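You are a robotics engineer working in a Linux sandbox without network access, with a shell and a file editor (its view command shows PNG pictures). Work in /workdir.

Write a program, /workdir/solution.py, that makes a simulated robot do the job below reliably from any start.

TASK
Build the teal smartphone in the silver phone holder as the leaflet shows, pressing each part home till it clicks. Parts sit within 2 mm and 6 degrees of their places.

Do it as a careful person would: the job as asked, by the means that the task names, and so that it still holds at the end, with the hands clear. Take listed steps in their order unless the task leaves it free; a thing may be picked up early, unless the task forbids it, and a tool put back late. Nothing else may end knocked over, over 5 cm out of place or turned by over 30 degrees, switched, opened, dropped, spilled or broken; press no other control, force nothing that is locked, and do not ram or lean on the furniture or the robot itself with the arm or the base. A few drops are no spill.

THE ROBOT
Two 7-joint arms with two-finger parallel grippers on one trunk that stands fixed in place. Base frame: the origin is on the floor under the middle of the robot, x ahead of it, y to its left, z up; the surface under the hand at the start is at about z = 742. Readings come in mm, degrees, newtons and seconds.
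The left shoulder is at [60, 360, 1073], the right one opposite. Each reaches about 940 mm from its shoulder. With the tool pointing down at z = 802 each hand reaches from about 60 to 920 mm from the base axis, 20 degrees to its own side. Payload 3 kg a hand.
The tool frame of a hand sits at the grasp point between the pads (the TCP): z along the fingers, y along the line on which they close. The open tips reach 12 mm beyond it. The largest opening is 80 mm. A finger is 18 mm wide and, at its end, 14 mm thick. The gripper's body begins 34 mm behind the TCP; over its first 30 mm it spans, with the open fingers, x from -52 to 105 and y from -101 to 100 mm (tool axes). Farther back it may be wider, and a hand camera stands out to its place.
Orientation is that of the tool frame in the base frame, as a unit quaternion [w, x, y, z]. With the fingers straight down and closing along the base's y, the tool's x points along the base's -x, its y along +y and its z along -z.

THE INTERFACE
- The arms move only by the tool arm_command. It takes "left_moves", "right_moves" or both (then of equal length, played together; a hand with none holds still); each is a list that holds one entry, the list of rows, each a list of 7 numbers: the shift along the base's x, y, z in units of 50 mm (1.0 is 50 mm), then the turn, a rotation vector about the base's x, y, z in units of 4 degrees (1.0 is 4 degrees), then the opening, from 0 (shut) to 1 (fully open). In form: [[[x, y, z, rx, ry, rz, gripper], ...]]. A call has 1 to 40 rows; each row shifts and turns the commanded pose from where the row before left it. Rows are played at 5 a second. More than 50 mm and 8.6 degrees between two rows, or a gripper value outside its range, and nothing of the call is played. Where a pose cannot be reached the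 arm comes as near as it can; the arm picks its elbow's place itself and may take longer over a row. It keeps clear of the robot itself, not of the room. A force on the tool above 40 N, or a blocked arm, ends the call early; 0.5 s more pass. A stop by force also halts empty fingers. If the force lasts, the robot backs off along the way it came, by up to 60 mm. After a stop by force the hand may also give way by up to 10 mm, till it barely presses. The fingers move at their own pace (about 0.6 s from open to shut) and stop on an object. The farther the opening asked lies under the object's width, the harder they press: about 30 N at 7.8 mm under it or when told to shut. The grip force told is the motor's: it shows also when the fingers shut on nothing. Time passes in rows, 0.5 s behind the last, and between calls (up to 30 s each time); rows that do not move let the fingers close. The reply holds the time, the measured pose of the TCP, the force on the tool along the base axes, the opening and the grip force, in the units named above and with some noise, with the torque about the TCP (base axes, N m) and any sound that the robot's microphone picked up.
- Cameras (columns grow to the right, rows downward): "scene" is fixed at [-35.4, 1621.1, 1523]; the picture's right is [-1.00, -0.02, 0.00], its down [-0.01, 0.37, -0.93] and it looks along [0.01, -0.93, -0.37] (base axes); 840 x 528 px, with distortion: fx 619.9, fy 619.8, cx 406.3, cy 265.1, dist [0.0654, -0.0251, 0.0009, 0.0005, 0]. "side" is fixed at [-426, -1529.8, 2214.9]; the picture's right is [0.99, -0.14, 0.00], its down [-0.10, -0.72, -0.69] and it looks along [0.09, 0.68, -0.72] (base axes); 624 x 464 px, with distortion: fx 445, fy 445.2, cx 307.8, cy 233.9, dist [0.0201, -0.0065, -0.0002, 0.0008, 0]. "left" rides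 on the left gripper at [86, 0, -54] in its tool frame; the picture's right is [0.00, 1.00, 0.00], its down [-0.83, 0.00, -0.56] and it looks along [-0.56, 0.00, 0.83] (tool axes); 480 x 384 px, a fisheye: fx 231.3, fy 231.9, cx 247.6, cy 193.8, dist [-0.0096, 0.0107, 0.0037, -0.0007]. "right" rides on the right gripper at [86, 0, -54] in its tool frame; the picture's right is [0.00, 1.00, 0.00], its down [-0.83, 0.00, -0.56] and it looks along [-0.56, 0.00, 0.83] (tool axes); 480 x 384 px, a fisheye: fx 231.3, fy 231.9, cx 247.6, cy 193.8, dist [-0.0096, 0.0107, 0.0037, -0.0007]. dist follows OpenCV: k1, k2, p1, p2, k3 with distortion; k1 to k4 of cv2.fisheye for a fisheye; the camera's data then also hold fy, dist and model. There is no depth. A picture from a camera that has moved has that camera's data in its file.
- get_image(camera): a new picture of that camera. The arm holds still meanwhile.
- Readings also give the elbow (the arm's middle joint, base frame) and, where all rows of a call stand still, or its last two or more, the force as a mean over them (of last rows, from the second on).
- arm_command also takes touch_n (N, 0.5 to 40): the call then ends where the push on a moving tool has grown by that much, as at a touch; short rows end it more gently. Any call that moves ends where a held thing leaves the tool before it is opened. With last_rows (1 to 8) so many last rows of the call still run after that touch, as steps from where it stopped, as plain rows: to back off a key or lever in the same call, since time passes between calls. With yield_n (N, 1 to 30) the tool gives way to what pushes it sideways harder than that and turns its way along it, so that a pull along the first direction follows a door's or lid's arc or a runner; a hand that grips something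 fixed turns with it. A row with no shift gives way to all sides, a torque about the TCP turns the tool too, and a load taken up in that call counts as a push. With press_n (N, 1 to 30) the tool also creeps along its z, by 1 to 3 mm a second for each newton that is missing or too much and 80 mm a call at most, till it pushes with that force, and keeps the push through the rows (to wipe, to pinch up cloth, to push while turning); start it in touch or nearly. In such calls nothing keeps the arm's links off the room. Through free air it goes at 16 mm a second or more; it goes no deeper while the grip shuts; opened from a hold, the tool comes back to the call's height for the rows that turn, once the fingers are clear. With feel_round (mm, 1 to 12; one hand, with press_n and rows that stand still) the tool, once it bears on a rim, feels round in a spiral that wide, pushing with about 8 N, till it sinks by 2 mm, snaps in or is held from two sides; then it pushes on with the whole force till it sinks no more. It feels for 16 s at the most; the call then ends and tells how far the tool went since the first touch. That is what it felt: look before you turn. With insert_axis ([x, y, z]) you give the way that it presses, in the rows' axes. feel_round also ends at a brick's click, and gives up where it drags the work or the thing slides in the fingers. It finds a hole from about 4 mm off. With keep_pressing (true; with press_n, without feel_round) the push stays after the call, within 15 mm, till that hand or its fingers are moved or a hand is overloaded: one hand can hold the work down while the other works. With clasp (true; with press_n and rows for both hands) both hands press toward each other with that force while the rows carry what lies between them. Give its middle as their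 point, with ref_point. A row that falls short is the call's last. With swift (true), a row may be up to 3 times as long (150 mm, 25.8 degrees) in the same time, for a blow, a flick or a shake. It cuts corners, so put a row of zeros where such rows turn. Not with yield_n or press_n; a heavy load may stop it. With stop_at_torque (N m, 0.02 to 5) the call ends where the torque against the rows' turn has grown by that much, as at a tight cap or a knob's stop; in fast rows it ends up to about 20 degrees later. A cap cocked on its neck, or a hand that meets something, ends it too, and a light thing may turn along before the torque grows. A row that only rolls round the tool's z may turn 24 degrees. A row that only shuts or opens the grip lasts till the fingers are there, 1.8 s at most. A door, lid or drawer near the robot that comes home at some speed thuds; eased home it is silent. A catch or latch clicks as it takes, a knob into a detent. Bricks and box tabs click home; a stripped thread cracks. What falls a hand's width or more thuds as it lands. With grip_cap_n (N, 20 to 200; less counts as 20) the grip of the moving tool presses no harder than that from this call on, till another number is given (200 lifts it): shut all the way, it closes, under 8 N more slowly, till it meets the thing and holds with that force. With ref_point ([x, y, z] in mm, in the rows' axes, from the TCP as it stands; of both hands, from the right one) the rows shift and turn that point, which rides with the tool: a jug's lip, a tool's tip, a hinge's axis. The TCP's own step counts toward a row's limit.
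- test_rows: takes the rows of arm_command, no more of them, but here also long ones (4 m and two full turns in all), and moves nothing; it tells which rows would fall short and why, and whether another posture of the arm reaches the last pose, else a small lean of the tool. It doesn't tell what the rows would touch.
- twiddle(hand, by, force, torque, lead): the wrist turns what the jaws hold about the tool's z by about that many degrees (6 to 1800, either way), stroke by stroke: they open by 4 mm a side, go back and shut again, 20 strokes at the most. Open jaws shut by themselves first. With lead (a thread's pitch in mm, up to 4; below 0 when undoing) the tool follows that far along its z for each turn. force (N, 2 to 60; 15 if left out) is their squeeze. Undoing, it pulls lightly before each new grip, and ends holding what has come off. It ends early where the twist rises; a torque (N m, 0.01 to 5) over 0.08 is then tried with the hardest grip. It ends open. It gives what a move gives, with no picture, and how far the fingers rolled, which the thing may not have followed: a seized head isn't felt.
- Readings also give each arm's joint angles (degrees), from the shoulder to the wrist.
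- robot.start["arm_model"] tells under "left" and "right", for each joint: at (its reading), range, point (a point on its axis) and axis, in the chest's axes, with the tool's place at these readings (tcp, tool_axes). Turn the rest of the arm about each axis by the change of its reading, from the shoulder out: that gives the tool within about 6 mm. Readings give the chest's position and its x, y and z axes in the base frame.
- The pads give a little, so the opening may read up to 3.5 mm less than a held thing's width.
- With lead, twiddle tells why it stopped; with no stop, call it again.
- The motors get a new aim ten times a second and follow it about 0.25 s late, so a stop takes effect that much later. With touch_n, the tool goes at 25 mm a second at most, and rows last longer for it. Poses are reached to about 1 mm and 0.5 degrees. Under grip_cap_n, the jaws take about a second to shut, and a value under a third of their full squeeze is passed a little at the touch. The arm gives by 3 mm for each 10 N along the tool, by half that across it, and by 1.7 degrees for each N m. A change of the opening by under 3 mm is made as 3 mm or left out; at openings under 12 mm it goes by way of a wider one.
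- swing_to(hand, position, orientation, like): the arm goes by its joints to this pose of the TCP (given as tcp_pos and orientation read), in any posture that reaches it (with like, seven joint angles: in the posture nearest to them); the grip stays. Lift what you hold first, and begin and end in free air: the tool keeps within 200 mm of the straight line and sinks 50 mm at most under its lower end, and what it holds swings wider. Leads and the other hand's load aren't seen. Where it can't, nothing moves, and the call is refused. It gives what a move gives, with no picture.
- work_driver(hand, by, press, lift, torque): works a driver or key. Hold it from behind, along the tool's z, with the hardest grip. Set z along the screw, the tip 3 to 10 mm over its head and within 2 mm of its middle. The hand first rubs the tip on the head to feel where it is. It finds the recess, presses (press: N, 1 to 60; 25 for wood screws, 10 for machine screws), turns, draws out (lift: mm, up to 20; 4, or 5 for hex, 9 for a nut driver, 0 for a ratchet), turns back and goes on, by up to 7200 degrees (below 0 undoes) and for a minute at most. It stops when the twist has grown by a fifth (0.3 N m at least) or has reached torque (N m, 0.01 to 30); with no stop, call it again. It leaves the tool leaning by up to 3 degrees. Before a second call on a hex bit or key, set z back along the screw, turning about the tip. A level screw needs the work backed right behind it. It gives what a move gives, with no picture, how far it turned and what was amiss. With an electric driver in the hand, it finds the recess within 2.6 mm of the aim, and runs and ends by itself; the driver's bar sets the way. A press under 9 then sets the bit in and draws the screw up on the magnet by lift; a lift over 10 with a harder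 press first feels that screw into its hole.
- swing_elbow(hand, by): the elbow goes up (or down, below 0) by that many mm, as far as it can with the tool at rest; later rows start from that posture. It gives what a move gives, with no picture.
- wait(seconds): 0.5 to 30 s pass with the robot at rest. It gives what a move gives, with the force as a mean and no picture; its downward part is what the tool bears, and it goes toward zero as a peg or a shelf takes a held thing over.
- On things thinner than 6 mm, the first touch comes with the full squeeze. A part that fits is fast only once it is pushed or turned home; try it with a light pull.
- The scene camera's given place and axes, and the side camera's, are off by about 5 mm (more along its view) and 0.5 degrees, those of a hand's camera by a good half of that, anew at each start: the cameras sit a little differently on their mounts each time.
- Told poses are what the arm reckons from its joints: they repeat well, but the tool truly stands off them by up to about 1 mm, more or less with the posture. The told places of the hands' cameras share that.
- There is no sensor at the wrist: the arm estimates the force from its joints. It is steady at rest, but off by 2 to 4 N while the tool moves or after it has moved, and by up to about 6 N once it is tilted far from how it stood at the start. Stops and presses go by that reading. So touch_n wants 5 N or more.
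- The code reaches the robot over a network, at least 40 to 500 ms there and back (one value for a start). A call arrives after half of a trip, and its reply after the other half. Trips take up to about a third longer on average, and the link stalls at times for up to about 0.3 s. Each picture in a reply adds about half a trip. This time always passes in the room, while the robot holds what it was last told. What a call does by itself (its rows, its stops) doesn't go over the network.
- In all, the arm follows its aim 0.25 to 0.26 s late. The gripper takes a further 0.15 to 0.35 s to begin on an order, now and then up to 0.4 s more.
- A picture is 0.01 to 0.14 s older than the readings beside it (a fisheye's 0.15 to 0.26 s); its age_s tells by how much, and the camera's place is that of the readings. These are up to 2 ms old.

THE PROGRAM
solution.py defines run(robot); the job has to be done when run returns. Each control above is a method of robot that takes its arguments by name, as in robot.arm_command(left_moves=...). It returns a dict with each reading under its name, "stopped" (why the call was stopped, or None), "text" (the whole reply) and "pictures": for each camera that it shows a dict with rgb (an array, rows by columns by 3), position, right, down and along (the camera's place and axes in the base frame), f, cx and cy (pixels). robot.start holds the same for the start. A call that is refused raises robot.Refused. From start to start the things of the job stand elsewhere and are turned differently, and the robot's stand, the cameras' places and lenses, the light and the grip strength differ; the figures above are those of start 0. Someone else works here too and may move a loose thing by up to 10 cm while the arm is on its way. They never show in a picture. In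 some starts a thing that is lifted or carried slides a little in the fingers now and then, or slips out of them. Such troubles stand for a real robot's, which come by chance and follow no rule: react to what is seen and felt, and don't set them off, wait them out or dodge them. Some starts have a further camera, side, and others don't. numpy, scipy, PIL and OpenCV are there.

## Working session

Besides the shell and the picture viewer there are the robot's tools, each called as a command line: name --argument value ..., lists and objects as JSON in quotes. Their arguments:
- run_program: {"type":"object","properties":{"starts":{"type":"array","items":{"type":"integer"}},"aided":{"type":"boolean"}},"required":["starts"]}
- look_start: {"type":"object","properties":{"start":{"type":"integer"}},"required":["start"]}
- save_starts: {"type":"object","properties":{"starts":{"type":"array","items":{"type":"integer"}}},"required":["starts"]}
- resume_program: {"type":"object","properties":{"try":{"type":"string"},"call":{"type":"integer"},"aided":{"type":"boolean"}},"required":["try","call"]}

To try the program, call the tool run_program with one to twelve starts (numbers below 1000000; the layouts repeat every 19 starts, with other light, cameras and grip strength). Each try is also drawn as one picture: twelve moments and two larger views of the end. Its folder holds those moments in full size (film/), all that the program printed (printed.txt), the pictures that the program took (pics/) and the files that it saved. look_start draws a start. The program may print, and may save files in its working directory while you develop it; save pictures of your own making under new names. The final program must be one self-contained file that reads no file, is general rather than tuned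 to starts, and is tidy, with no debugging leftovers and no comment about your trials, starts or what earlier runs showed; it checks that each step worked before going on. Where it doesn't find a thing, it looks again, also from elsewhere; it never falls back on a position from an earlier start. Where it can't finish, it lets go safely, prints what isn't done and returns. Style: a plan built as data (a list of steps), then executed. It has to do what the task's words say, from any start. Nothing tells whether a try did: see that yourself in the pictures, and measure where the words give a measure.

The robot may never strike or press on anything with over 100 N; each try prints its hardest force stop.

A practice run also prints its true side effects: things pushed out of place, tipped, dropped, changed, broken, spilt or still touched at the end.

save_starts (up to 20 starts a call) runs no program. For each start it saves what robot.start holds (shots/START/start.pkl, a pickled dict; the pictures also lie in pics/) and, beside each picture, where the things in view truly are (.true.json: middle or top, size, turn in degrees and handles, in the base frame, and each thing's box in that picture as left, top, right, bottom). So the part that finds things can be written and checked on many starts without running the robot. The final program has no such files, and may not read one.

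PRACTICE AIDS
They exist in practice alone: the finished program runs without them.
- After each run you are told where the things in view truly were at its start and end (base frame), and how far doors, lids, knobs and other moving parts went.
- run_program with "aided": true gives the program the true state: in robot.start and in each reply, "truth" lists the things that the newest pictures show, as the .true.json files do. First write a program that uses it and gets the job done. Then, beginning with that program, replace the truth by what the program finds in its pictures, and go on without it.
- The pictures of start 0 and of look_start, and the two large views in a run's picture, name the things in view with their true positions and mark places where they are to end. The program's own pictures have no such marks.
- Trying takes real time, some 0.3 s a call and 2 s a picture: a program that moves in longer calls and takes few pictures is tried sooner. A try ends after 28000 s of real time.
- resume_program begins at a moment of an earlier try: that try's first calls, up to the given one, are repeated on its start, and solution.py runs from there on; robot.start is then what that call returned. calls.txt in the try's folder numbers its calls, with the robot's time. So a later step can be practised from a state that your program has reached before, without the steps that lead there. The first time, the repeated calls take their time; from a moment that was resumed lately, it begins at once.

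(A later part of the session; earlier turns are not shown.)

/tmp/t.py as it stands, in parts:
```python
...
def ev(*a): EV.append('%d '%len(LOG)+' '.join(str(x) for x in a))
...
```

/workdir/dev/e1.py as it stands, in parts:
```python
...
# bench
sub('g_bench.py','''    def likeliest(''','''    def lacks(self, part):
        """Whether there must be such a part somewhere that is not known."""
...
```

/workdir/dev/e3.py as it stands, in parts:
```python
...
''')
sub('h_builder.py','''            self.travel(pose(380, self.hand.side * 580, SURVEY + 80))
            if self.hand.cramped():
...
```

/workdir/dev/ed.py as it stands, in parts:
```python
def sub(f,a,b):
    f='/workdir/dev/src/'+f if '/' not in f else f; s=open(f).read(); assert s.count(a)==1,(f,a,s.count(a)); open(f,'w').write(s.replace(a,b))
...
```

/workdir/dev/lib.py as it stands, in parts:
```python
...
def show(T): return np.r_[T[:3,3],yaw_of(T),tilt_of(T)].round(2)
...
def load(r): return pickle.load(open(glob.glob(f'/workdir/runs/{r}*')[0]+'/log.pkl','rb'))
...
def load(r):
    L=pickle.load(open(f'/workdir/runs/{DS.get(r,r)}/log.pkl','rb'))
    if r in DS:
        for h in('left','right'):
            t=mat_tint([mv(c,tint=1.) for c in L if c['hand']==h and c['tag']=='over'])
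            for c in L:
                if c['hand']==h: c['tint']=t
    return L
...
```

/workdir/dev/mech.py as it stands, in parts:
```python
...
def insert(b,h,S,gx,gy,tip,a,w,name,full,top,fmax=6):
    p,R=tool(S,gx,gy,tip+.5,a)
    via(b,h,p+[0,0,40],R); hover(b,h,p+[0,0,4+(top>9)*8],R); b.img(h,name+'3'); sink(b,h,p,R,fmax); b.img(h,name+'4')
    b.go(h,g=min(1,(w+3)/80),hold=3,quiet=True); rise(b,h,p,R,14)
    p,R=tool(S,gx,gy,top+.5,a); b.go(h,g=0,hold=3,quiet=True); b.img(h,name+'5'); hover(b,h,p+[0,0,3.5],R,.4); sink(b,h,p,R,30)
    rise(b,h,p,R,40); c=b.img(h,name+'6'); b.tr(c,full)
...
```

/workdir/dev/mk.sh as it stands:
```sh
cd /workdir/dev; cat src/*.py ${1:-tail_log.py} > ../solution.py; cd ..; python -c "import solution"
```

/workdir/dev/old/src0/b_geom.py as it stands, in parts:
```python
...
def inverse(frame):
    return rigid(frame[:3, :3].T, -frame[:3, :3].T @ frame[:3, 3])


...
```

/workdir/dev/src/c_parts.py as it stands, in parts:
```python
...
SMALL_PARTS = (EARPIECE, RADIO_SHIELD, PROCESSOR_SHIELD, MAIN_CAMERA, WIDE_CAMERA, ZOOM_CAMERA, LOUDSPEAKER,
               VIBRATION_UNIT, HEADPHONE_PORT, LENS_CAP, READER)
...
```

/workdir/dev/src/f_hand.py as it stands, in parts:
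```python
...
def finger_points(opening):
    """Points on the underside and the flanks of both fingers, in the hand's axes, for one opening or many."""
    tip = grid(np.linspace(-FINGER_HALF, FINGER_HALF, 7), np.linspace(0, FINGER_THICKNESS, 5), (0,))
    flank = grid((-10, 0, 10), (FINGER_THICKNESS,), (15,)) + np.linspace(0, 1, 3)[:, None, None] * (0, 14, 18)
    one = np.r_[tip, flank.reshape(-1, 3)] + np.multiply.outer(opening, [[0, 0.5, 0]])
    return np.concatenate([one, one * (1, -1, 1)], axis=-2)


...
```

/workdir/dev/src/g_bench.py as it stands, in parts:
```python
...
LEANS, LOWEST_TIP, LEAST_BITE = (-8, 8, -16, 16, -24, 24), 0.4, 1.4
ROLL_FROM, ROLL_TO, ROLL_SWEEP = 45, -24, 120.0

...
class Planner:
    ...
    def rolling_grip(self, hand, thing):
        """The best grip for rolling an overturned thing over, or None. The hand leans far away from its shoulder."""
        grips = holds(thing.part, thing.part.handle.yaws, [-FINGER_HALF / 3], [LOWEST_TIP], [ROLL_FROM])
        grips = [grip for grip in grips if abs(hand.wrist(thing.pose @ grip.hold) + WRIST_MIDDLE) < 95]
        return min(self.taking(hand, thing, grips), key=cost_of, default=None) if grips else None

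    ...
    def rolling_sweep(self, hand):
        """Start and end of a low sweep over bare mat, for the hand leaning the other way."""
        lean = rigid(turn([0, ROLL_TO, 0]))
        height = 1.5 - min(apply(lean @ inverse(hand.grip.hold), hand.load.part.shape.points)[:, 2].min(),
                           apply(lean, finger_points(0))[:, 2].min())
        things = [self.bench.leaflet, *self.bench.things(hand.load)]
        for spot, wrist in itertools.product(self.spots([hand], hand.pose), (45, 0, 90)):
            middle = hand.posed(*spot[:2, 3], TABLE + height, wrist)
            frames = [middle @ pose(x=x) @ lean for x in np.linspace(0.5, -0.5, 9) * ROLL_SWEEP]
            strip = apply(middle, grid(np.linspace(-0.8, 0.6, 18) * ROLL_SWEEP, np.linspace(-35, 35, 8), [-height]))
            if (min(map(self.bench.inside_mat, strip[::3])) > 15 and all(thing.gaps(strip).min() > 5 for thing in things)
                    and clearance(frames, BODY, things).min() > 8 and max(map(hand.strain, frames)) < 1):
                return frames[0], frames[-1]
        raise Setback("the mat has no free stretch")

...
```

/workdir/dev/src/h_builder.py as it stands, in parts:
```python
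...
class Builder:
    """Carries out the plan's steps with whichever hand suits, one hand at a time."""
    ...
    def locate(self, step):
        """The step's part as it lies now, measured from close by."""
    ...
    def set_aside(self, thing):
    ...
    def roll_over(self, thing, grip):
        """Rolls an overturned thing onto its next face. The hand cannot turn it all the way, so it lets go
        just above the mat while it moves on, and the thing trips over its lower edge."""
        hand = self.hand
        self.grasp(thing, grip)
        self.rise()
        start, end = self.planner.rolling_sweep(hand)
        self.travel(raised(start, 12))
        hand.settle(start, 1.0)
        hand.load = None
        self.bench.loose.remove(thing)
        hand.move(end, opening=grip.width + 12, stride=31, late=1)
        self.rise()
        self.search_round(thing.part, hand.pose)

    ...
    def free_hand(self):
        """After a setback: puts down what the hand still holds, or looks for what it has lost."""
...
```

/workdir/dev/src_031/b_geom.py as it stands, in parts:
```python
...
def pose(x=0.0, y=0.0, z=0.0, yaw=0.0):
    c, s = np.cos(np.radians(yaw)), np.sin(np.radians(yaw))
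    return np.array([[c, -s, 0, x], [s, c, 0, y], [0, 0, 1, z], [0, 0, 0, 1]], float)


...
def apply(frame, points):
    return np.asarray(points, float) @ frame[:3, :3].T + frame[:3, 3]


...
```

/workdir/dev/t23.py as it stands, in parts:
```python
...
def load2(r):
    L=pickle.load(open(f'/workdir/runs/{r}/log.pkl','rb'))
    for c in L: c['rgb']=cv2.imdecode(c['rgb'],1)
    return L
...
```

resume_program --try "031_start28" --call 98 --aided true

```text
start 28: the program crashed; ended at 444 s after 127 calls; force stops 1, the hardest at 40 N; side effects: none; picture: runs/033_start28/film.png
truly, at the start (base frame, mm): phone frame middle [617.0, 386.0, 745.0], turned -81.0 degrees; main board middle [763.0, 222.0, 756.0], turned -104.0 degrees; charging board middle [576.0, 298.0, 755.0], turned -63.0 degrees; processor shield middle [786.0, -386.0, 744.0], turned -72.0 degrees; radio shield middle [656.0, -110.0, 744.0], turned 144.0 degrees; earpiece middle [552.0, -77.0, 745.0], turned -44.0 degrees; main camera middle [561.0, -18.0, 745.0], turned 14.0 degrees; wide camera middle [735.0, -213.0, 745.0], turned -93.0 degrees; zoom camera middle [509.0, -290.0, 745.0], turned 164.0 degrees; loudspeaker middle [541.0, -213.0, 745.0], turned 163.0 degrees; vibration unit middle [650.0, 119.0, 744.0], turned -151.0 degrees; slim battery middle [784.0, 310.0, 756.0], turned -104.0 degrees; back cover middle [585.0, 268.0, 748.0], turned -115.0 degrees; lens cap middle [606.0, -261.0, 744.0], turned 98.0 degrees; lens cap middle [575.0, 186.0, 744.0], turned -172.0 degrees; lens cap middle [536.0, 27.0, 744.0], turned -7.0 degrees
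truly, at the end (base frame, mm): phone frame middle [617.0, 386.0, 745.0], turned -81.0 degrees; main board middle [763.0, 222.0, 756.0], turned -104.0 degrees; charging board middle [576.0, 298.0, 755.0], turned -63.0 degrees; processor shield middle [786.0, -386.0, 744.0], turned -72.0 degrees; radio shield middle [656.0, -110.0, 744.0], turned 144.0 degrees; earpiece middle [552.0, -77.0, 745.0], turned -44.0 degrees; main camera middle [561.0, -18.0, 745.0], turned 14.0 degrees; wide camera middle [735.0, -213.0, 745.0], turned -93.0 degrees; zoom camera middle [509.0, -290.0, 745.0], turned 164.0 degrees; loudspeaker middle [541.0, -213.0, 745.0], turned 163.0 degrees; vibration unit middle [650.0, 119.0, 744.0], turned -151.0 degrees; headphone port middle [811.0, -36.0, 745.0], turned 17.0 degrees; slim battery middle [784.0, 310.0, 756.0], turned -104.0 degrees; back cover middle [585.0, 268.0, 748.0], turned -115.0 degrees; lens cap middle [606.0, -261.0, 744.0], turned 98.0 degrees; lens cap middle [536.0, 27.0, 744.0], turned -7.0 degrees
finger (45, -24, 46, 1, 0) before 0 held (751.0, 68) after None None
the right hand was stopped: stopped in row 1 (right hand): the force on the tool passed its limit at 40 N (the readings are from after the stop); the commanded pose is now the measured one
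finger (45, -24, 46, 1, 5) before 180 held (757.0, 111) after None None
Traceback (most recent call last):
  File "solution.py", line 1826, in run
    try: b.free_hand(); trial(b,part,*v)
                        ~~~~~^^^^^^^^^^^
  File "solution.py", line 1819, in trial
    print(part.name[:6],(frm,to,stride,late,dz),'before',t0[2],'held',t1 and (t1[0][2],t1[2]),'after',t2 and t2[2],t2 and apply(inverse(levelled(start)),t2[0])[:2].round())
                                                         ~~^^^
TypeError: 'NoneType' object is not subscriptable
```

```bash
cd /workdir; cut -c1-250 runs/033_start28/events.txt; cd dev; python - <<'E'
from t23 import *
L=load2('033_start28')
for i,c in enumerate(L): print(i,c['tag'][:30],show(c['H']),[(t['centre'],t['tilt']) for t in c['truth'] if 'reader' in t['name']])
E
```

```text
2   measure right finger > fingerprint reader True [0.97, -0.27, 0.0] [631.1, -178.6, 742.0, 4.0, 0.0] ([632.0, -178.0], 742.0, 0.0, 0)
2   pick fingerprint reader cost 7.7 hold [1.6, -6.1, 6.8, 105.0, 45.0] seatyaw False 15.0 23.0
2    sink 4.2/4 4.2/6 xy [-0.1 -0.1] F [-0. -1.]
2    sink  xy [-1.2  0.5] F [0. 0.]
2   held w 13.3 21.8
2   sweep [699.1, -211.7, 747.2, -27.8, 24.0] [579.6, -148.8, 747.2, -27.8, 24.0] [35.9, 40.3, -8.6, 106.7, -49.6, 54.8, -42.7]
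6   measure right finger > fingerprint reader True [1.28, -0.25, 0.0] [625.8, -174.7, 742.0, -4.8, 0.0] 
6   pick fingerprint reader cost 8.9 hold [1.6, -5.8, 7.1, 105.0, 48.0] seatyaw False 15.0 23.0
6    sink 4.1/3 4.0/7 xy [0.2 0.4] F [-2. -2.]
6    sink  xy [0.2 0.3] F [0. 0.]
6   held w 13.4 20.8
6   sweep [672.7, -207.6, 747.4, -27.2, 26.0] [566.0, -152.8, 747.4, -27.2, 26.0] [36.7, 43.7, -8.0, 101.1, -44.1, 63.7, -39.8]
6   ! move the right hand was stopped: stopped in row 1 (right hand): the force on the tool passed its limit at 40 N (the ([671.9, -208.5, 745.9, -27.4, 25.8], 13.4, None, -14.8) 
6    sink 11.6/0 10.8/1 9.0/1 7.7/1 6.6/1 5.6/0 4.4/2 3.9/4 3.9/6 xy [0.2 0.2] F [-3.  1.]
6   put down [599.5, -120.4, 787.6, 23.9, 47.9]
8   measure right finger > fingerprint reader True [1.15, -0.4, 0.0] [603.6, -118.6, 742.0, -97.2, 0.0] ([605.0, -118.0], 742.0, -168.0, 180)
8   pick fingerprint reader cost 7.8 hold [6.1, 1.6, 6.8, -165.0, 45.0] seatyaw False 15.0 23.0
8    sink 3.9/2 3.9/5 3.9/10 xy [0.1 0.2] F [-3. -0.]
8    sink  xy [-0.   0.2] F [0. 0.]
8   held w 13.4 20.7
8   sweep [680.4, -189.1, 747.2, -25.3, 24.0] [558.3, -131.3, 747.2, -25.3, 24.0] [32.3, 44.3, 2.8, 97.4, -44.1, 70.0, -35.4]
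12   gather [('finger', 580.0, -142.0, 1.41)]
12   measure right finger > fingerprint reader False [-17.7, -17.88, 0.0] [607.1, -120.1, 742.7, 3.4, 0.0] ([581.0, -141.0], 742.0, 58.0, 0)
14   gather [('finger', 648.0, -159.0, 1.48)]
14   measure left finger > radio shield False [-22.17, -23.66, 0.0] [581.6, -139.8, 741.2, 128.3, 0.0] ([656.0, -110.0], 742.0, 144.0, 0)
16   measure right finger > fingerprint reader True [1.11, -0.3, 0.0] [648.0, -158.1, 742.0, 23.1, 0.0] 
16   pick fingerprint reader cost 7.7 hold [-0.0, -6.4, 6.8, 90.0, 45.0] seatyaw False 15.0 23.0
16    sink 4.2/5 xy [0.2 0. ] F [-0. -2.]
16    sink  xy [-0.1  0.3] F [0. 0.]
16   held w 13.4 22.0
16   sweep [693.3, -186.5, 747.2, -26.0, 24.0] [585.4, -134.0, 747.2, -26.0, 24.0] [25.8, 42.1, 3.6, 102.4, -58.3, 59.1, -42.1]
0 look_from/trial/locate/examine [ 631.59 -177.68  787.1    62.77    0.11] [([632.0, -178.0, 744.0], 0)]
1 look_from/trial/locate/examine [ 631.73 -177.58  786.9   -27.18    0.16] [([632.0, -178.0, 744.0], 0)]
2 trial/_run_code/<module>/run [ 699.02 -211.18  747.39  -27.93   24.14] [([704.0, -214.0, 751.0], 68)]
3 look_from/<module>/run/trial [ 639.2  -180.08  822.2     0.      0.11] []
4 look_from/trial/locate/examine [ 630.9  -178.68  786.6     2.75    0.11] [([627.0, -175.0, 744.0], 180)]
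5 look_from/trial/locate/examine [ 631.04 -178.4   786.6    92.75    0.16] []
6 look_from/trial/locate/examine [ 605.97 -118.15  786.9     8.95    0.26] []
7 look_from/trial/locate/examine [ 605.74 -117.    787.1    99.01    0.16] [([605.0, -118.0, 744.0], 180)]
8 trial/_run_code/<module>/run [ 680.29 -189.31  752.29  -25.4    24.06] [([686.0, -193.0, 757.0], 111)]
9 look_from/<module>/run/trial [ 619.47 -160.18  822.1     0.23    0.16] []
10 look_from/trial/locate/examine [ 603.18 -118.4   787.1     8.72    0.11] []
11 look_from/trial/locate/examine [ 603.92 -118.32  786.8    98.92    0.11] [([581.0, -141.0, 744.0], 0)]
12 look_from/trial/locate/examine [ 579.4  -142.93  786.9   -88.87    0.32] []
13 look_from/trial/locate/examine [ 580.15 -143.3   787.5     0.8     0.23] []
14 look_from/trial/locate/examine [ 647.31 -159.37  786.6    63.91    0.16] []
15 look_from/trial/locate/examine [ 647.75 -159.01  786.7   -26.02    0.23] []
16 trial/_run_code/<module>/run [ 693.05 -186.64  745.68  -25.74   23.96] []
17 look_from/<module>/run/trial [ 639.02 -159.6   822.3    -0.23    0.11] []
```

```bash
cd /workdir/dev; cat > /tmp/e2.py <<'E'
import sys; sys.path.insert(0,'/workdir/dev')
from ed import *
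sub('g_bench.py','ROLL_FROM, ROLL_TO, ROLL_SWEEP = 45, -24, 120.0','ROLL_FROM, ROLL_TO, ROLL_SWEEP, ROLL_ROOM = 45, -24, 135.0, 4.5')
sub('g_bench.py','''        height = 1.5 - min(apply(lean @ inverse(hand.grip.hold), hand.load.part.shape.points)[:, 2].min(),
                           apply(lean, finger_points(0))[:, 2].min())
''','''        lowest = apply(lean, np.r_[apply(inverse(hand.grip.hold), hand.load.part.shape.points), finger_points(0)])[:, 2].min()
        height = ROLL_ROOM - lowest
''')
sub('h_builder.py','stride=31, late=1','stride=46, late=1')
E
python /tmp/e2.py; cat > x4.py <<'E'

_do=Builder.do
def do(self,step):
    if 'force' not in STATE:
        k=int(abs(self.hands[0].robot.start['left_tcp_pos'][0])*10); S=list(SMALL_PARTS); STATE['force']=[S[k%11],S[(k+4)%11],S[(k+8)%11]]
    if step.part in STATE['force']:
        STATE['force'].remove(step.part); STATE['stepobj']=step; ev('== FORCED',step.part.name)
        for i in range(3):
            try:
                self.free_hand(); thing=self.locate(step); up=thing.part; thing.part=up.overturned[0]
                if up.handle.width<up.handle.length: thing.pose=thing.pose@pose(yaw=90)
                grip=self.planner.rolling_grip(self.hand,thing)
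                if grip: self.bench.upset=step.part; self.roll_over(thing,grip); break
                self.set_aside(thing); self.bench.upset=step.part
            except Setback as e: self.bench.upset=step.part
    return _do(self,step)
Builder.do=do
E
cat tail_log.py x4.py > /tmp/t.py; sh mk.sh /tmp/t.py; cp -r src src_034
```

```text
(no output)
```

run_program --starts '[21,33,26,40,52,41,47,49]' --aided true

```text
start 21: the program ran to its end; ended at 1131 s after 503 calls; force stops 0; side effects: none; picture: runs/034_start21/film.png
truly, at the start (base frame, mm): phone frame middle [580.0, 172.0, 745.0], turned 120.0 degrees; main board middle [737.0, 28.0, 756.0], turned -87.0 degrees; charging board middle [511.0, -102.0, 745.0], turned 4.0 degrees; processor shield middle [540.0, -463.0, 744.0], turned 56.0 degrees; earpiece middle [493.0, 2.0, 745.0], turned -83.0 degrees; main camera middle [522.0, -171.0, 745.0], turned 63.0 degrees; wide camera middle [589.0, -470.0, 745.0], turned 24.0 degrees; zoom camera middle [708.0, -314.0, 745.0], turned 48.0 degrees; loudspeaker middle [536.0, -353.0, 745.0], turned -179.0 degrees; vibration unit middle [589.0, -60.0, 744.0], turned -1.0 degrees; slim battery middle [733.0, 118.0, 756.0], turned -87.0 degrees; back cover middle [618.0, 33.0, 748.0], turned 82.0 degrees; lens cap middle [756.0, -489.0, 744.0], turned -11.0 degrees; lens cap middle [481.0, -423.0, 743.0], turned 23.0 degrees; fingerprint reader middle [587.0, -356.0, 744.0], turned -129.0 degrees; board rest middle [737.0, 28.0, 747.0], turned -87.0 degrees
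truly, at the end (base frame, mm): phone frame middle [680.0, -180.0, 759.0], turned -90.0 degrees; main board middle [716.0, -180.0, 762.0], turned -90.0 degrees; charging board middle [625.0, -180.0, 762.0], turned -90.0 degrees; processor shield middle [540.0, -463.0, 744.0], turned 56.0 degrees; earpiece middle [742.0, -180.0, 762.0], turned -89.0 degrees; main camera middle [522.0, -171.0, 745.0], turned 63.0 degrees; loudspeaker middle [536.0, -353.0, 745.0], turned -179.0 degrees; vibration unit middle [589.0, -60.0, 744.0], turned -1.0 degrees; slim battery middle [733.0, 118.0, 756.0], turned -87.0 degrees; back cover middle [618.0, 33.0, 748.0], turned 82.0 degrees; lens cap middle [481.0, -423.0, 743.0], turned 23.0 degrees; fingerprint reader middle [587.0, -356.0, 744.0], turned -129.0 degrees; cleaning caddy middle [535.0, 465.0, 757.0], turned -90.0 degrees; swab tube middle [717.0, 435.0, 784.0], turned -90.0 degrees; dust brush middle [715.0, 375.0, 793.0], turned -90.0 degrees
radio shield: the fingers did not close on it squarely; trying again
Giving up: the radio shield was not found
Not fitted: radio shield, processor shield, wide camera, main camera, zoom camera, loudspeaker, vibration unit, headphone port, battery, back cover, lens cap, lens cap, lens cap, fingerprint reader
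phon:10 char:6 main:6 earp:8 {'snap': 3} t 1130.5 real 1211 cpu 269

start 33: the program ran to its end; ended at 2330 s after 1417 calls; force stops 0; side effects: none; picture: runs/034_start33/film.png
truly, at the start (base frame, mm): phone frame middle [443.0, 339.0, 745.0], turned -92.0 degrees; main board middle [604.0, 230.0, 756.0], turned -105.0 degrees; charging board middle [431.0, -76.0, 750.0], turned -29.0 degrees; processor shield middle [581.0, -301.0, 744.0], turned 39.0 degrees; radio shield middle [381.0, -121.0, 744.0], turned 69.0 degrees; earpiece middle [546.0, -159.0, 745.0], turned -157.0 degrees; main camera middle [571.0, -121.0, 745.0], turned -31.0 degrees; wide camera middle [482.0, -274.0, 745.0], turned -49.0 degrees; zoom camera middle [649.0, 53.0, 745.0], turned -22.0 degrees; loudspeaker middle [613.0, -133.0, 745.0], turned 47.0 degrees; vibration unit middle [347.0, -363.0, 744.0], turned 63.0 degrees; slim battery middle [627.0, 317.0, 756.0], turned -105.0 degrees; back cover middle [423.0, 70.0, 748.0], turned 119.0 degrees; lens cap middle [504.0, -143.0, 744.0], turned 34.0 degrees; lens cap middle [413.0, -169.0, 744.0], turned 106.0 degrees; fingerprint reader middle [502.0, -191.0, 744.0], turned -148.0 degrees
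truly, at the end (base frame, mm): phone frame middle [530.0, -30.0, 759.0], turned -90.0 degrees; charging board middle [475.0, -30.0, 762.0], turned -90.0 degrees; back cover middle [530.0, -30.0, 765.0], turned -90.0 degrees; lens cap middle [576.0, -30.0, 772.0], turned 49.0 degrees; lens cap middle [576.0, -14.0, 772.0], turned -134.0 degrees; lens cap middle [576.0, -46.0, 772.0], turned 129.0 degrees; fingerprint reader middle [546.0, -30.0, 772.0], turned -107.0 degrees; cleaning caddy middle [385.0, 615.0, 757.0], turned -90.0 degrees; dust brush middle [565.0, 525.0, 793.0], turned -90.0 degrees; swab tube middle [567.0, 585.0, 784.0], turned -90.0 degrees; spray cap middle [570.0, 650.0, 756.0], turned -90.0 degrees; screen cleaner bottle middle [570.0, 715.0, 791.0], turned -90.0 degrees
The phone is built.
phon:10 char:6 main:6 earp:16 radi:6 proc:6 wide:18 main:6 zoom:6 loud:6 vibr:6 head:18 batt:6 back:6 lens:6 lens:6 lens:6 fing:6 {'snap': 17} t 2329.5 real 2142 cpu 342

start 26: the program ran to its end; ended at 2279 s after 1297 calls; force stops 0; side effects: none; picture: runs/034_start26/film.png
truly, at the start (base frame, mm): phone frame middle [426.0, 109.0, 745.0], turned -80.0 degrees; main board middle [557.0, 242.0, 756.0], turned -90.0 degrees; charging board middle [452.0, 198.0, 745.0], turned -92.0 degrees; processor shield middle [449.0, -107.0, 744.0], turned -120.0 degrees; radio shield middle [436.0, -198.0, 744.0], turned 102.0 degrees; earpiece middle [557.0, -155.0, 745.0], turned -178.0 degrees; main camera middle [450.0, -332.0, 745.0], turned -115.0 degrees; wide camera middle [395.0, -192.0, 745.0], turned 0.0 degrees; zoom camera middle [407.0, -79.0, 745.0], turned -149.0 degrees; loudspeaker middle [530.0, -243.0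, 745.0], turned 153.0 degrees; vibration unit middle [415.0, -377.0, 744.0], turned 129.0 degrees; headphone port middle [524.0, -134.0, 745.0], turned -178.0 degrees; slim battery middle [557.0, 332.0, 756.0], turned -90.0 degrees; back cover middle [461.0, 321.0, 748.0], turned -160.0 degrees; lens cap middle [582.0, -196.0, 744.0], turned -35.0 degrees; lens cap middle [343.0, -134.0, 744.0], turned -101.0 degrees
truly, at the end (base frame, mm): phone frame middle [530.0, -30.0, 759.0], turned -90.0 degrees; main board middle [566.0, -30.0, 762.0], turned -90.0 degrees; slim battery middle [516.0, -30.0, 762.0], turned -90.0 degrees; back cover middle [530.0, -30.0, 765.0], turned -90.0 degrees; lens cap middle [576.0, -30.0, 772.0], turned -24.0 degrees; lens cap middle [576.0, -46.0, 772.0], turned -38.0 degrees; lens cap middle [576.0, -14.0, 772.0], turned -7.0 degrees; fingerprint reader middle [546.0, -30.0, 772.0], turned 122.0 degrees; cleaning caddy middle [385.0, 615.0, 757.0], turned -90.0 degrees; dust brush middle [565.0, 525.0, 793.0], turned -90.0 degrees; swab tube middle [567.0, 585.0, 784.0], turned -90.0 degrees; spray cap middle [570.0, 650.0, 756.0], turned -90.0 degrees; board rest middle [557.0, 241.0, 747.0], turned -90.0 degrees
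phone frame: the left hand was stopped: stopped in row 4 (left hand): the held thing left the tool; the commanded pose is now the measured one; trying again
The phone is built.
phon:13 char:6 main:6 earp:6 radi:6 proc:6 wide:6 main:6 zoom:6 loud:12 vibr:6 head:6 batt:6 back:6 lens:6 lens:6 lens:8 fing:12 {'snap': 17} t 2279.2 real 2030 cpu 297

start 40: the program crashed; ended at 685 s after 345 calls; force stops 0; side effects: none; picture: runs/034_start40/film.png
truly, at the start (base frame, mm): phone frame middle [580.0, 172.0, 745.0], turned 120.0 degrees; main board middle [737.0, 28.0, 756.0], turned -87.0 degrees; charging board middle [511.0, -102.0, 745.0], turned 4.0 degrees; processor shield middle [540.0, -463.0, 744.0], turned 56.0 degrees; radio shield middle [869.0, -408.0, 744.0], turned 98.0 degrees; earpiece middle [493.0, 2.0, 745.0], turned -83.0 degrees; main camera middle [522.0, -171.0, 745.0], turned 63.0 degrees; wide camera middle [589.0, -470.0, 745.0], turned 24.0 degrees; zoom camera middle [708.0, -314.0, 745.0], turned 48.0 degrees; loudspeaker middle [536.0, -353.0, 745.0], turned -179.0 degrees; vibration unit middle [589.0, -60.0, 744.0], turned -1.0 degrees; headphone port middle [604.0, -598.0, 745.0], turned -41.0 degrees; slim battery middle [733.0, 118.0, 756.0], turned -87.0 degrees; back cover middle [618.0, 33.0, 748.0], turned 82.0 degrees; lens cap middle [481.0, -423.0, 743.0], turned 23.0 degrees; lens cap middle [561.0, -530.0, 744.0], turned 84.0 degrees
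truly, at the end (base frame, mm): phone frame middle [680.0, -180.0, 759.0], turned -90.0 degrees; main board middle [716.0, -180.0, 762.0], turned -90.0 degrees; charging board middle [625.0, -180.0, 762.0], turned -90.0 degrees; processor shield middle [540.0, -463.0, 744.0], turned 56.0 degrees; radio shield middle [536.0, -84.0, 744.0], turned 76.0 degrees; main camera middle [522.0, -171.0, 745.0], turned 63.0 degrees; loudspeaker middle [536.0, -353.0, 745.0], turned -179.0 degrees; vibration unit middle [589.0, -60.0, 744.0], turned -1.0 degrees; slim battery middle [733.0, 118.0, 756.0], turned -87.0 degrees; back cover middle [618.0, 33.0, 748.0], turned 82.0 degrees; lens cap middle [481.0, -423.0, 743.0], turned 23.0 degrees; fingerprint reader middle [587.0, -356.0, 744.0], turned -129.0 degrees; cleaning caddy middle [535.0, 465.0, 757.0], turned -90.0 degrees; screen cleaner bottle middle [720.0, 565.0, 791.0], turned -90.0 degrees; spray cap middle [720.0, 500.0, 756.0], turned -90.0 degrees; swab tube middle [717.0, 435.0, 784.0], turned -90.0 degrees
charging board: the right hand was stopped: stopped in row 5 (right hand): the held thing left the tool; the commanded pose is now the measured one; trying again
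phon:6 char:13 main:6 earp:6 {'snap': 3} t 684.6 real 751 cpu 129
Traceback (most recent call last):
  File "solution.py", line 1781, in run
    try: _run(robot)
         ~~~~^^^^^^^
  File "solution.py", line 1697, in run
    builder.do(steps[0])
    ~~~~~~~~~~^^^^^^^^^^
  File "solution.py", line 1795, in do
    self.free_hand(); thing=self.locate(step); up=thing.part; thing.part=up.overturned[0]
                                                                         ~~~~~~~~~~~~~^^^
IndexError: tuple index out of range

start 52: the program ran to its end; ended at 2463 s after 1450 calls; force stops 0; side effects: none; picture: runs/034_start52/film.png
truly, at the start (base frame, mm): phone frame middle [443.0, 339.0, 745.0], turned -92.0 degrees; main board middle [604.0, 230.0, 756.0], turned -105.0 degrees; charging board middle [431.0, -76.0, 750.0], turned -29.0 degrees; processor shield middle [581.0, -301.0, 744.0], turned 39.0 degrees; radio shield middle [381.0, -121.0, 744.0], turned 69.0 degrees; earpiece middle [546.0, -159.0, 745.0], turned -157.0 degrees; main camera middle [571.0, -121.0, 745.0], turned -31.0 degrees; wide camera middle [482.0, -274.0, 745.0], turned -49.0 degrees; zoom camera middle [649.0, 53.0, 745.0], turned -22.0 degrees; loudspeaker middle [613.0, -133.0, 745.0], turned 47.0 degrees; vibration unit middle [347.0, -363.0, 744.0], turned 63.0 degrees; headphone port middle [606.0, -247.0, 745.0], turned -55.0 degrees; slim battery middle [627.0, 317.0, 756.0], turned -105.0 degrees; back cover middle [423.0, 70.0, 748.0], turned 119.0 degrees; lens cap middle [504.0, -143.0, 744.0], turned 34.0 degrees; lens cap middle [647.0, -56.0, 744.0], turned -61.0 degrees
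truly, at the end (base frame, mm): phone frame middle [530.0, -30.0, 759.0], turned -90.0 degrees; main board middle [566.0, -30.0, 762.0], turned -90.0 degrees; charging board middle [475.0, -30.0, 762.0], turned -91.0 degrees; main camera middle [576.0, -14.0, 764.0], turned -1.0 degrees; wide camera middle [576.0, -30.0, 764.0], turned -89.0 degrees; zoom camera middle [576.0, -46.0, 764.0], turned -91.0 degrees; slim battery middle [516.0, -30.0, 762.0], turned -90.0 degrees; back cover middle [530.0, -30.0, 765.0], turned -90.0 degrees; lens cap middle [576.0, -46.0, 772.0], turned 57.0 degrees; lens cap middle [576.0, -14.0, 772.0], turned 57.0 degrees; lens cap middle [576.0, -30.0, 772.0], turned 110.0 degrees; fingerprint reader middle [546.0, -30.0, 772.0], turned -166.0 degrees; cleaning caddy middle [385.0, 615.0, 757.0], turned -90.0 degrees; dust brush middle [565.0, 525.0, 793.0], turned -90.0 degrees; swab tube middle [567.0, 585.0, 784.0], turned -90.0 degrees; spray cap middle [570.0, 650.0, 756.0], turned -90.0 degrees
processor shield: the left hand fell short of its aim; trying again
processor shield: the left hand fell short of its aim; trying again
The phone is built.
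phon:6 char:6 main:6 earp:6 radi:6 proc:40 wide:6 main:6 zoom:6 loud:18 vibr:6 head:6 batt:6 back:6 lens:12 lens:6 lens:6 fing:6 {'snap': 17} t 2463.1 real 2254 cpu 371

start 41: the program ran to its end; ended at 2054 s after 1300 calls; force stops 0; side effects: none; picture: runs/034_start41/film.png
truly, at the start (base frame, mm): phone frame middle [403.0, 4.0, 745.0], turned -2.0 degrees; main board middle [593.0, 174.0, 756.0], turned -90.0 degrees; charging board middle [436.0, -254.0, 745.0], turned -91.0 degrees; processor shield middle [614.0, -16.0, 744.0], turned -99.0 degrees; radio shield middle [535.0, -345.0, 744.0], turned -131.0 degrees; earpiece middle [400.0, -118.0, 745.0], turned -2.0 degrees; main camera middle [599.0, -425.0, 745.0], turned 94.0 degrees; wide camera middle [416.0, -355.0, 745.0], turned -4.0 degrees; zoom camera middle [519.0, -175.0, 745.0], turned -158.0 degrees; loudspeaker middle [684.0, -199.0, 745.0], turned 179.0 degrees; vibration unit middle [452.0, -394.0, 744.0], turned 149.0 degrees; headphone port middle [397.0, -183.0, 745.0], turned 138.0 degrees; slim battery middle [594.0, 264.0, 756.0], turned -90.0 degrees; back cover middle [455.0, 206.0, 748.0], turned -15.0 degrees; lens cap middle [428.0, -172.0, 744.0], turned 71.0 degrees; lens cap middle [394.0, -423.0, 744.0], turned 142.0 degrees
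truly, at the end (base frame, mm): phone frame middle [530.0, -80.0, 759.0], turned -90.0 degrees; main board middle [566.0, -80.0, 762.0], turned -90.0 degrees; charging board middle [475.0, -80.0, 762.0], turned -90.0 degrees; zoom camera middle [576.0, -96.0, 764.0], turned -90.0 degrees; loudspeaker middle [475.0, -65.0, 764.0], turned -90.0 degrees; slim battery middle [516.0, -80.0, 762.0], turned -90.0 degrees; back cover middle [530.0, -80.0, 765.0], turned -90.0 degrees; lens cap middle [576.0, -64.0, 772.0], turned 64.0 degrees; lens cap middle [576.0, -96.0, 772.0], turned -157.0 degrees; lens cap middle [576.0, -80.0, 772.0], turned 103.0 degrees; fingerprint reader middle [546.0, -80.0, 772.0], turned 95.0 degrees; cleaning caddy middle [385.0, 565.0, 757.0], turned -90.0 degrees; swab tube middle [567.0, 535.0, 784.0], turned -90.0 degrees; dust brush middle [565.0, 475.0, 793.0], turned -90.0 degrees; screen cleaner bottle middle [570.0, 665.0, 791.0], turned -90.0 degrees; spray cap middle [570.0, 600.0, 756.0], turned -90.0 degrees
The phone is built.
phon:6 char:6 main:6 earp:6 radi:6 proc:12 wide:6 main:6 zoom:6 loud:12 vibr:6 head:6 batt:6 back:6 lens:6 lens:6 lens:6 fing:12 {'snap': 17} t 2053.8 real 1923 cpu 300

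start 47: the program ran to its end; ended at 2285 s after 1374 calls; force stops 0; side effects: none; picture: runs/034_start47/film.png
truly, at the start (base frame, mm): phone frame middle [617.0, 386.0, 745.0], turned -81.0 degrees; main board middle [763.0, 222.0, 756.0], turned -104.0 degrees; charging board middle [576.0, 298.0, 755.0], turned -63.0 degrees; processor shield middle [786.0, -386.0, 744.0], turned -72.0 degrees; radio shield middle [656.0, -110.0, 744.0], turned 144.0 degrees; earpiece middle [552.0, -77.0, 745.0], turned -44.0 degrees; main camera middle [561.0, -18.0, 745.0], turned 14.0 degrees; zoom camera middle [509.0, -290.0, 745.0], turned 164.0 degrees; loudspeaker middle [541.0, -213.0, 745.0], turned 163.0 degrees; vibration unit middle [650.0, 119.0, 744.0], turned -151.0 degrees; slim battery middle [784.0, 310.0, 756.0], turned -104.0 degrees; back cover middle [585.0, 268.0, 748.0], turned -115.0 degrees; lens cap middle [606.0, -261.0, 744.0], turned 98.0 degrees; lens cap middle [575.0, 186.0, 744.0], turned -172.0 degrees; lens cap middle [536.0, 27.0, 744.0], turned -7.0 degrees; fingerprint reader middle [632.0, -178.0, 744.0], turned 0.0 degrees
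truly, at the end (base frame, mm): phone frame middle [680.0, 20.0, 759.0], turned -90.0 degrees; main board middle [716.0, 20.0, 762.0], turned -89.0 degrees; charging board middle [625.0, 20.0, 762.0], turned -90.0 degrees; zoom camera middle [727.0, 4.0, 764.0], turned -90.0 degrees; slim battery middle [666.0, 20.0, 762.0], turned -90.0 degrees; back cover middle [680.0, 20.0, 765.0], turned -90.0 degrees; lens cap middle [726.0, 20.0, 772.0], turned 176.0 degrees; lens cap middle [726.0, 36.0, 772.0], turned -32.0 degrees; fingerprint reader middle [696.0, 20.0, 772.0], turned -14.0 degrees; cleaning caddy middle [535.0, 665.0, 757.0], turned -90.0 degrees; dust brush middle [715.0, 575.0, 793.0], turned -90.0 degrees; swab tube middle [717.0, 635.0, 784.0], turned -90.0 degrees; screen cleaner bottle middle [720.0, 765.0, 791.0], turned -90.0 degrees
main camera: it slid in the fingers; trying again
zoom camera: the right hand was stopped: stopped in row 16 (right hand): the held thing left the tool; the commanded pose is now the measured one; trying again
The phone is built.
phon:6 char:6 main:6 earp:6 radi:12 proc:6 wide:12 main:10 zoom:13 loud:6 vibr:6 head:6 batt:6 back:6 lens:6 lens:6 lens:6 fing:6 {'snap': 17} t 2285.4 real 2148 cpu 343

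start 49: the program ran to its end; ended at 2919 s after 1528 calls; force stops 0; side effects: none; picture: runs/034_start49/film.png
truly, at the start (base frame, mm): phone frame middle [611.0, 132.0, 745.0], turned -12.0 degrees; main board middle [756.0, 209.0, 756.0], turned -100.0 degrees; charging board middle [666.0, 58.0, 745.0], turned 143.0 degrees; processor shield middle [591.0, -179.0, 744.0], turned -45.0 degrees; radio shield middle [754.0, -107.0, 744.0], turned 158.0 degrees; earpiece middle [572.0, 34.0, 745.0], turned -74.0 degrees; main camera middle [788.0, -277.0, 745.0], turned 157.0 degrees; zoom camera middle [531.0, 16.0, 745.0], turned 163.0 degrees; loudspeaker middle [554.0, -240.0, 745.0], turned 160.0 degrees; vibration unit middle [623.0, -277.0, 744.0], turned 102.0 degrees; headphone port middle [676.0, -148.0, 745.0], turned -19.0 degrees; slim battery middle [772.0, 297.0, 756.0], turned -100.0 degrees; back cover middle [579.0, 303.0, 748.0], turned -135.0 degrees; lens cap middle [516.0, -210.0, 744.0], turned 143.0 degrees; fingerprint reader middle [719.0, -129.0, 744.0], turned -116.0 degrees; board rest middle [756.0, 209.0, 747.0], turned -100.0 degrees
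truly, at the end (base frame, mm): phone frame middle [680.0, -30.0, 759.0], turned -90.0 degrees; main board middle [716.0, -30.0, 762.0], turned -91.0 degrees; charging board middle [625.0, -30.0, 762.0], turned -90.0 degrees; main camera middle [727.0, -14.0, 764.0], turned 180.0 degrees; wide camera middle [726.0, -30.0, 764.0], turned 90.0 degrees; zoom camera middle [726.0, -46.0, 764.0], turned -91.0 degrees; slim battery middle [666.0, -30.0, 762.0], turned -91.0 degrees; back cover middle [680.0, -30.0, 765.0], turned -90.0 degrees; lens cap middle [726.0, -14.0, 772.0], turned 137.0 degrees; lens cap middle [726.0, -30.0, 772.0], turned 4.0 degrees; fingerprint reader middle [696.0, -30.0, 772.0], turned -132.0 degrees; cleaning caddy middle [535.0, 615.0, 757.0], turned -90.0 degrees; dust brush middle [715.0, 525.0, 793.0], turned -90.0 degrees; swab tube middle [717.0, 585.0, 784.0], turned -90.0 degrees; spray cap middle [720.0, 650.0, 756.0], turned -90.0 degrees; screen cleaner bottle middle [720.0, 715.0, 791.0], turned -90.0 degrees
main board: the left hand was stopped: stopped in row 9 (left hand): the held thing left the tool; the commanded pose is now the measured one; trying again
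main camera: it slid in the fingers; trying again
battery: the left hand was stopped: stopped in row 1 (left hand): the held thing left the tool; the commanded pose is now the measured one; trying again
battery: the left hand was stopped: stopped in row 3 (left hand): the held thing left the tool; the commanded pose is now the measured one; trying again
lens cap: the right hand was stopped: stopped in row 12 (right hand): the held thing left the tool; the commanded pose is now the measured one; trying again
The phone is built.
phon:6 char:10 main:19 earp:8 radi:12 proc:6 wide:6 main:10 zoom:8 loud:6 vibr:6 head:6 batt:20 back:6 lens:13 lens:6 lens:6 fing:6 {'snap': 17} t 2919.0 real 2393 cpu 320
```

```bash
cd /workdir; sed -n '/== radio/,$p;/== FORCED radio/,$p' runs/034_start21/events.txt | uniq | cut -c1-270 | head -30; echo; sed -n '/== FORCED radio/,$p' runs/034_start40/events.txt | cut -c1-270; echo; sed -n '/== FORCED processor/,/== wide/p' runs/034_start52/events.txt | grep -v sink | cut -c1-200
```

```text
61 == radio shield t 759.4 real 813 n 315
63   measure right radio  > radio shield True [1.53, 1.38, 0.0] [868.5, -409.6, 742.0, 96.8, 0.0] ([869.0, -408.0], 742.0, 98.0, 0)
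63   pick radio shield cost 9.9 hold [3.7, -3.7, 4.1, -45.0, 24.0] seatyaw False 19.1 27.1
63    sink 5.7/0 4.5/0 4.3/2 4.3/5 4.3/7 xy [0.3 0.4] F [0. 2.]
63    sink  xy [-0.1  0.4] F [0. 0.]
63   empty 8.8 0.7
63   ! grasp the fingers did not close on it squarely ([871.1, -406.3, 745.6, 51.8, 24.0], 26.7, 8.8, 14.7) 
65   gather [('radio ', 910.0, -376.0, 1.48)]
65   measure right radio  > radio shield False [-3.85, -4.21, 0.0] [867.8, -406.3, 741.7, 115.0, 0.0] ([909.0, -375.0], 742.0, 59.0, 0)
67   measure right radio  > radio shield False [0.13, 0.18, 0.0] [912.1, -368.5, 742.1, 110.1, 0.0] 
71   gather [('radio ', 910.0, -376.0, 1.21)]
73   measure right radio  > radio shield False [0.32, 0.36, 0.0] [909.6, -371.0, 741.8, 4.4, 0.0] 
77   gather [('radio ', 909.0, -376.0, 1.1)]
79   measure right radio  > vibration unit False [0.14, 0.22, 0.0] [906.6, -369.0, 741.8, 96.6, 0.0] ([589.0, -60.0], 742.0, -1.0, 0)
94   gather [('finger', 587.0, -357.0, 1.55), ('wide c', 588.0, -471.0, 1.58), ('main c', 522.0, -171.0, 1.46), ('zoom c', 708.0, -314.0, 1.52), ('loudsp', 536.0, -353.0, 1.54), ('headph', 603.0, -598.0, 1.65), ('proces', 539.0, -463.0, 1.33), ('vibrat', 588.0, -61.0, 1
96   measure right radio  > radio shield False [0.36, 0.41, 0.0] [907.7, -371.9, 742.0, 0.1, 0.0] 
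111   gather [('finger', 587.0, -357.0, 1.6), ('main c', 523.0, -170.0, 1.58), ('zoom c', 709.0, -314.0, 1.29), ('loudsp', 536.0, -353.0, 1.65), ('wide c', 588.0, -471.0, 1.32), ('headph', 603.0, -598.0, 1.37), ('proces', 540.0, -463.0, 1.42), ('lens c', 480.0, -423.0, 
113   measure right radio  > radio shield False [0.0, 0.0, 0.0] [909.7, -375.3, 742.0, 0.0, 0.0] 
115   measure right loudsp > loudspeaker True [1.77, 0.55, 0.0] [535.7, -353.6, 742.0, 0.6, 0.0] ([536.0, -353.0], 742.0, -179.0, 0)

62 == FORCED radio shield
64   measure right radio  > radio shield True [1.7, 1.5, 0.0] [869.4, -409.7, 742.0, 97.4, 0.0] ([869.0, -408.0], 742.0, 98.0, 0)
64   pick radio shield cost 10.0 hold [-3.7, -3.7, 4.1, -135.0, 24.0] seatyaw False 19.1 27.1
64    sink 5.9/0 4.3/-0 4.4/2 4.3/4 4.3/6 xy [ 0.1 -0.8] F [0. 1.]
64    sink  xy [-0.1 -0.4] F [0. 0.]
64   held w 16.4 32.4
64    sink 10.4/0 9.1/-1 8.3/-2 7.1/-1 5.2/-1 4.5/-1 4.1/1 3.8/5 3.8/9 xy [0.5 0.1] F [-2. -0.]
64   put down [540.9, -80.0, 787.5, 30.3, 23.9]
66   measure right radio  > radio shield True [-0.11, -0.05, 0.0] [536.8, -84.0, 742.0, 164.9, 0.0] ([536.0, -84.0], 742.0, 76.0, 0)

61 == FORCED processor shield
63   measure right proces > processor shield True [1.66, 1.05, 0.0] [580.5, -301.9, 742.0, 40.1, 0.0] ([581.0, -301.0], 742.0, 39.0, 0)
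63   pick processor shield cost 7.9 hold [0.0, 6.4, 6.8, -90.0, 45.0] seatyaw False 16.0 24.0
63   held w 15.0 18.4
63   sweep [536.4, 179.0, 750.2, 7.3, 24.0] [402.5, 161.7, 750.2, 7.3, 24.0] [5.3, 40.1, -10.1, 105.0, 37.9, 75.7, 22.0]
67   gather [('proces', 447.0, 168.0, 0.95)]
67 == processor shield t 696.4 real 802 n 331
69   measure left proces > processor shield True [-0.04, 0.81, 0.0] [446.3, 167.5, 742.0, 94.5, 0.0] ([447.0, 168.0], 742.0, 95.0, 90)
69   pick processor shield cost 7.7 hold [0.0, 6.4, 6.8, -90.0, 45.0] seatyaw False 16.0 24.0
69   held w 15.4 22.2
69   sweep [531.8, 164.5, 750.2, -22.5, 24.0] [407.0, 216.2, 750.2, -22.5, 24.0] [11.0, 32.8, 8.6, 118.0, 13.0, 72.0, 15.6]
69   ! move the left hand fell short of its aim ([442.6, 201.5, 750.9, -22.7, 23.4], 28.2, 13.1, -1.9) 
69   unwind left [-12.2, -21.6, -23.1, 154.6, -11.9, 46.1, -25.1] [-12.2, -21.6, -23.1, 154.6, -11.9, 46.1, -25.1]
84   gather [('wide c', 481.0, -276.0, 1.56), ('main c', 571.0, -123.0, 1.21), ('finger', 502.0, -193.0, 1.37), ('zoom c', 649.0, 53.0, 1.49), ('proces', 460.0, 192.0, 1.37), ('loudsp', 613.0, -135.0,
86   measure left proces > processor shield True [-0.02, -0.13, 0.0] [461.0, 191.3, 742.0, 52.3, 0.0] ([462.0, 192.0], 742.0, 53.0, 180)
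86   pick processor shield cost 8.3 hold [0.0, 6.4, 6.8, -90.0, 45.0] seatyaw False 16.0 24.0
86   held w 15.4 18.3
86   sweep [531.8, 164.5, 750.2, -22.5, 24.0] [407.0, 216.2, 750.2, -22.5, 24.0] [25.4, 34.2, 0.9, 114.2, -8.8, 76.0, -5.5]
86   ! move the left hand fell short of its aim ([447.0, 199.4, 751.0, -22.4, 23.8], 28.2, 13.1, -0.1) 
86   unwind left [-9.1, -22.2, -26.5, 154.5, -13.0, 46.2, -25.0] [-9.1, -22.2, -26.5, 154.5, -13.0, 46.2, -25.0]
101   gather [('wide c', 481.0, -276.0, 1.5), ('main c', 571.0, -123.0, 1.14), ('finger', 502.0, -193.0, 1.4), ('proces', 437.0, 205.0, 1.34), ('loudsp', 613.0, -136.0, 1.54), ('vibrat', 347.0, -364.0
103   measure left proces > processor shield True [-0.04, -0.16, 0.0] [436.9, 204.2, 742.0, 54.8, 0.0] ([438.0, 205.0], 742.0, 55.0, 0)
103   pick processor shield cost 0.1 hold [0.0, 0.0, 1.3, 180.0, 0.0] seatyaw 0 14.0 22.0
103   held w 13.1 17.9
105    phone [-0.24 -0.39  0.15] [-0.23 -0.18 -0.06]
107    phone [-0.23  0.78 -0.03] [-0.25 -0.05 -0.07]
107   measure left proces > processor shield True [0.47, 0.42, 0.72] ('SEAT', [0.2, -0.6, 1.6, 179.7, 0.2], 'off 0.59') ([555.0, -14.0], 762.0, 90.0, 0)
107   press [-0.0, 0.0, 4.1, -0.0, 0.0] 0
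107 == wide camera t 1060.9 real 1160 n 462
```

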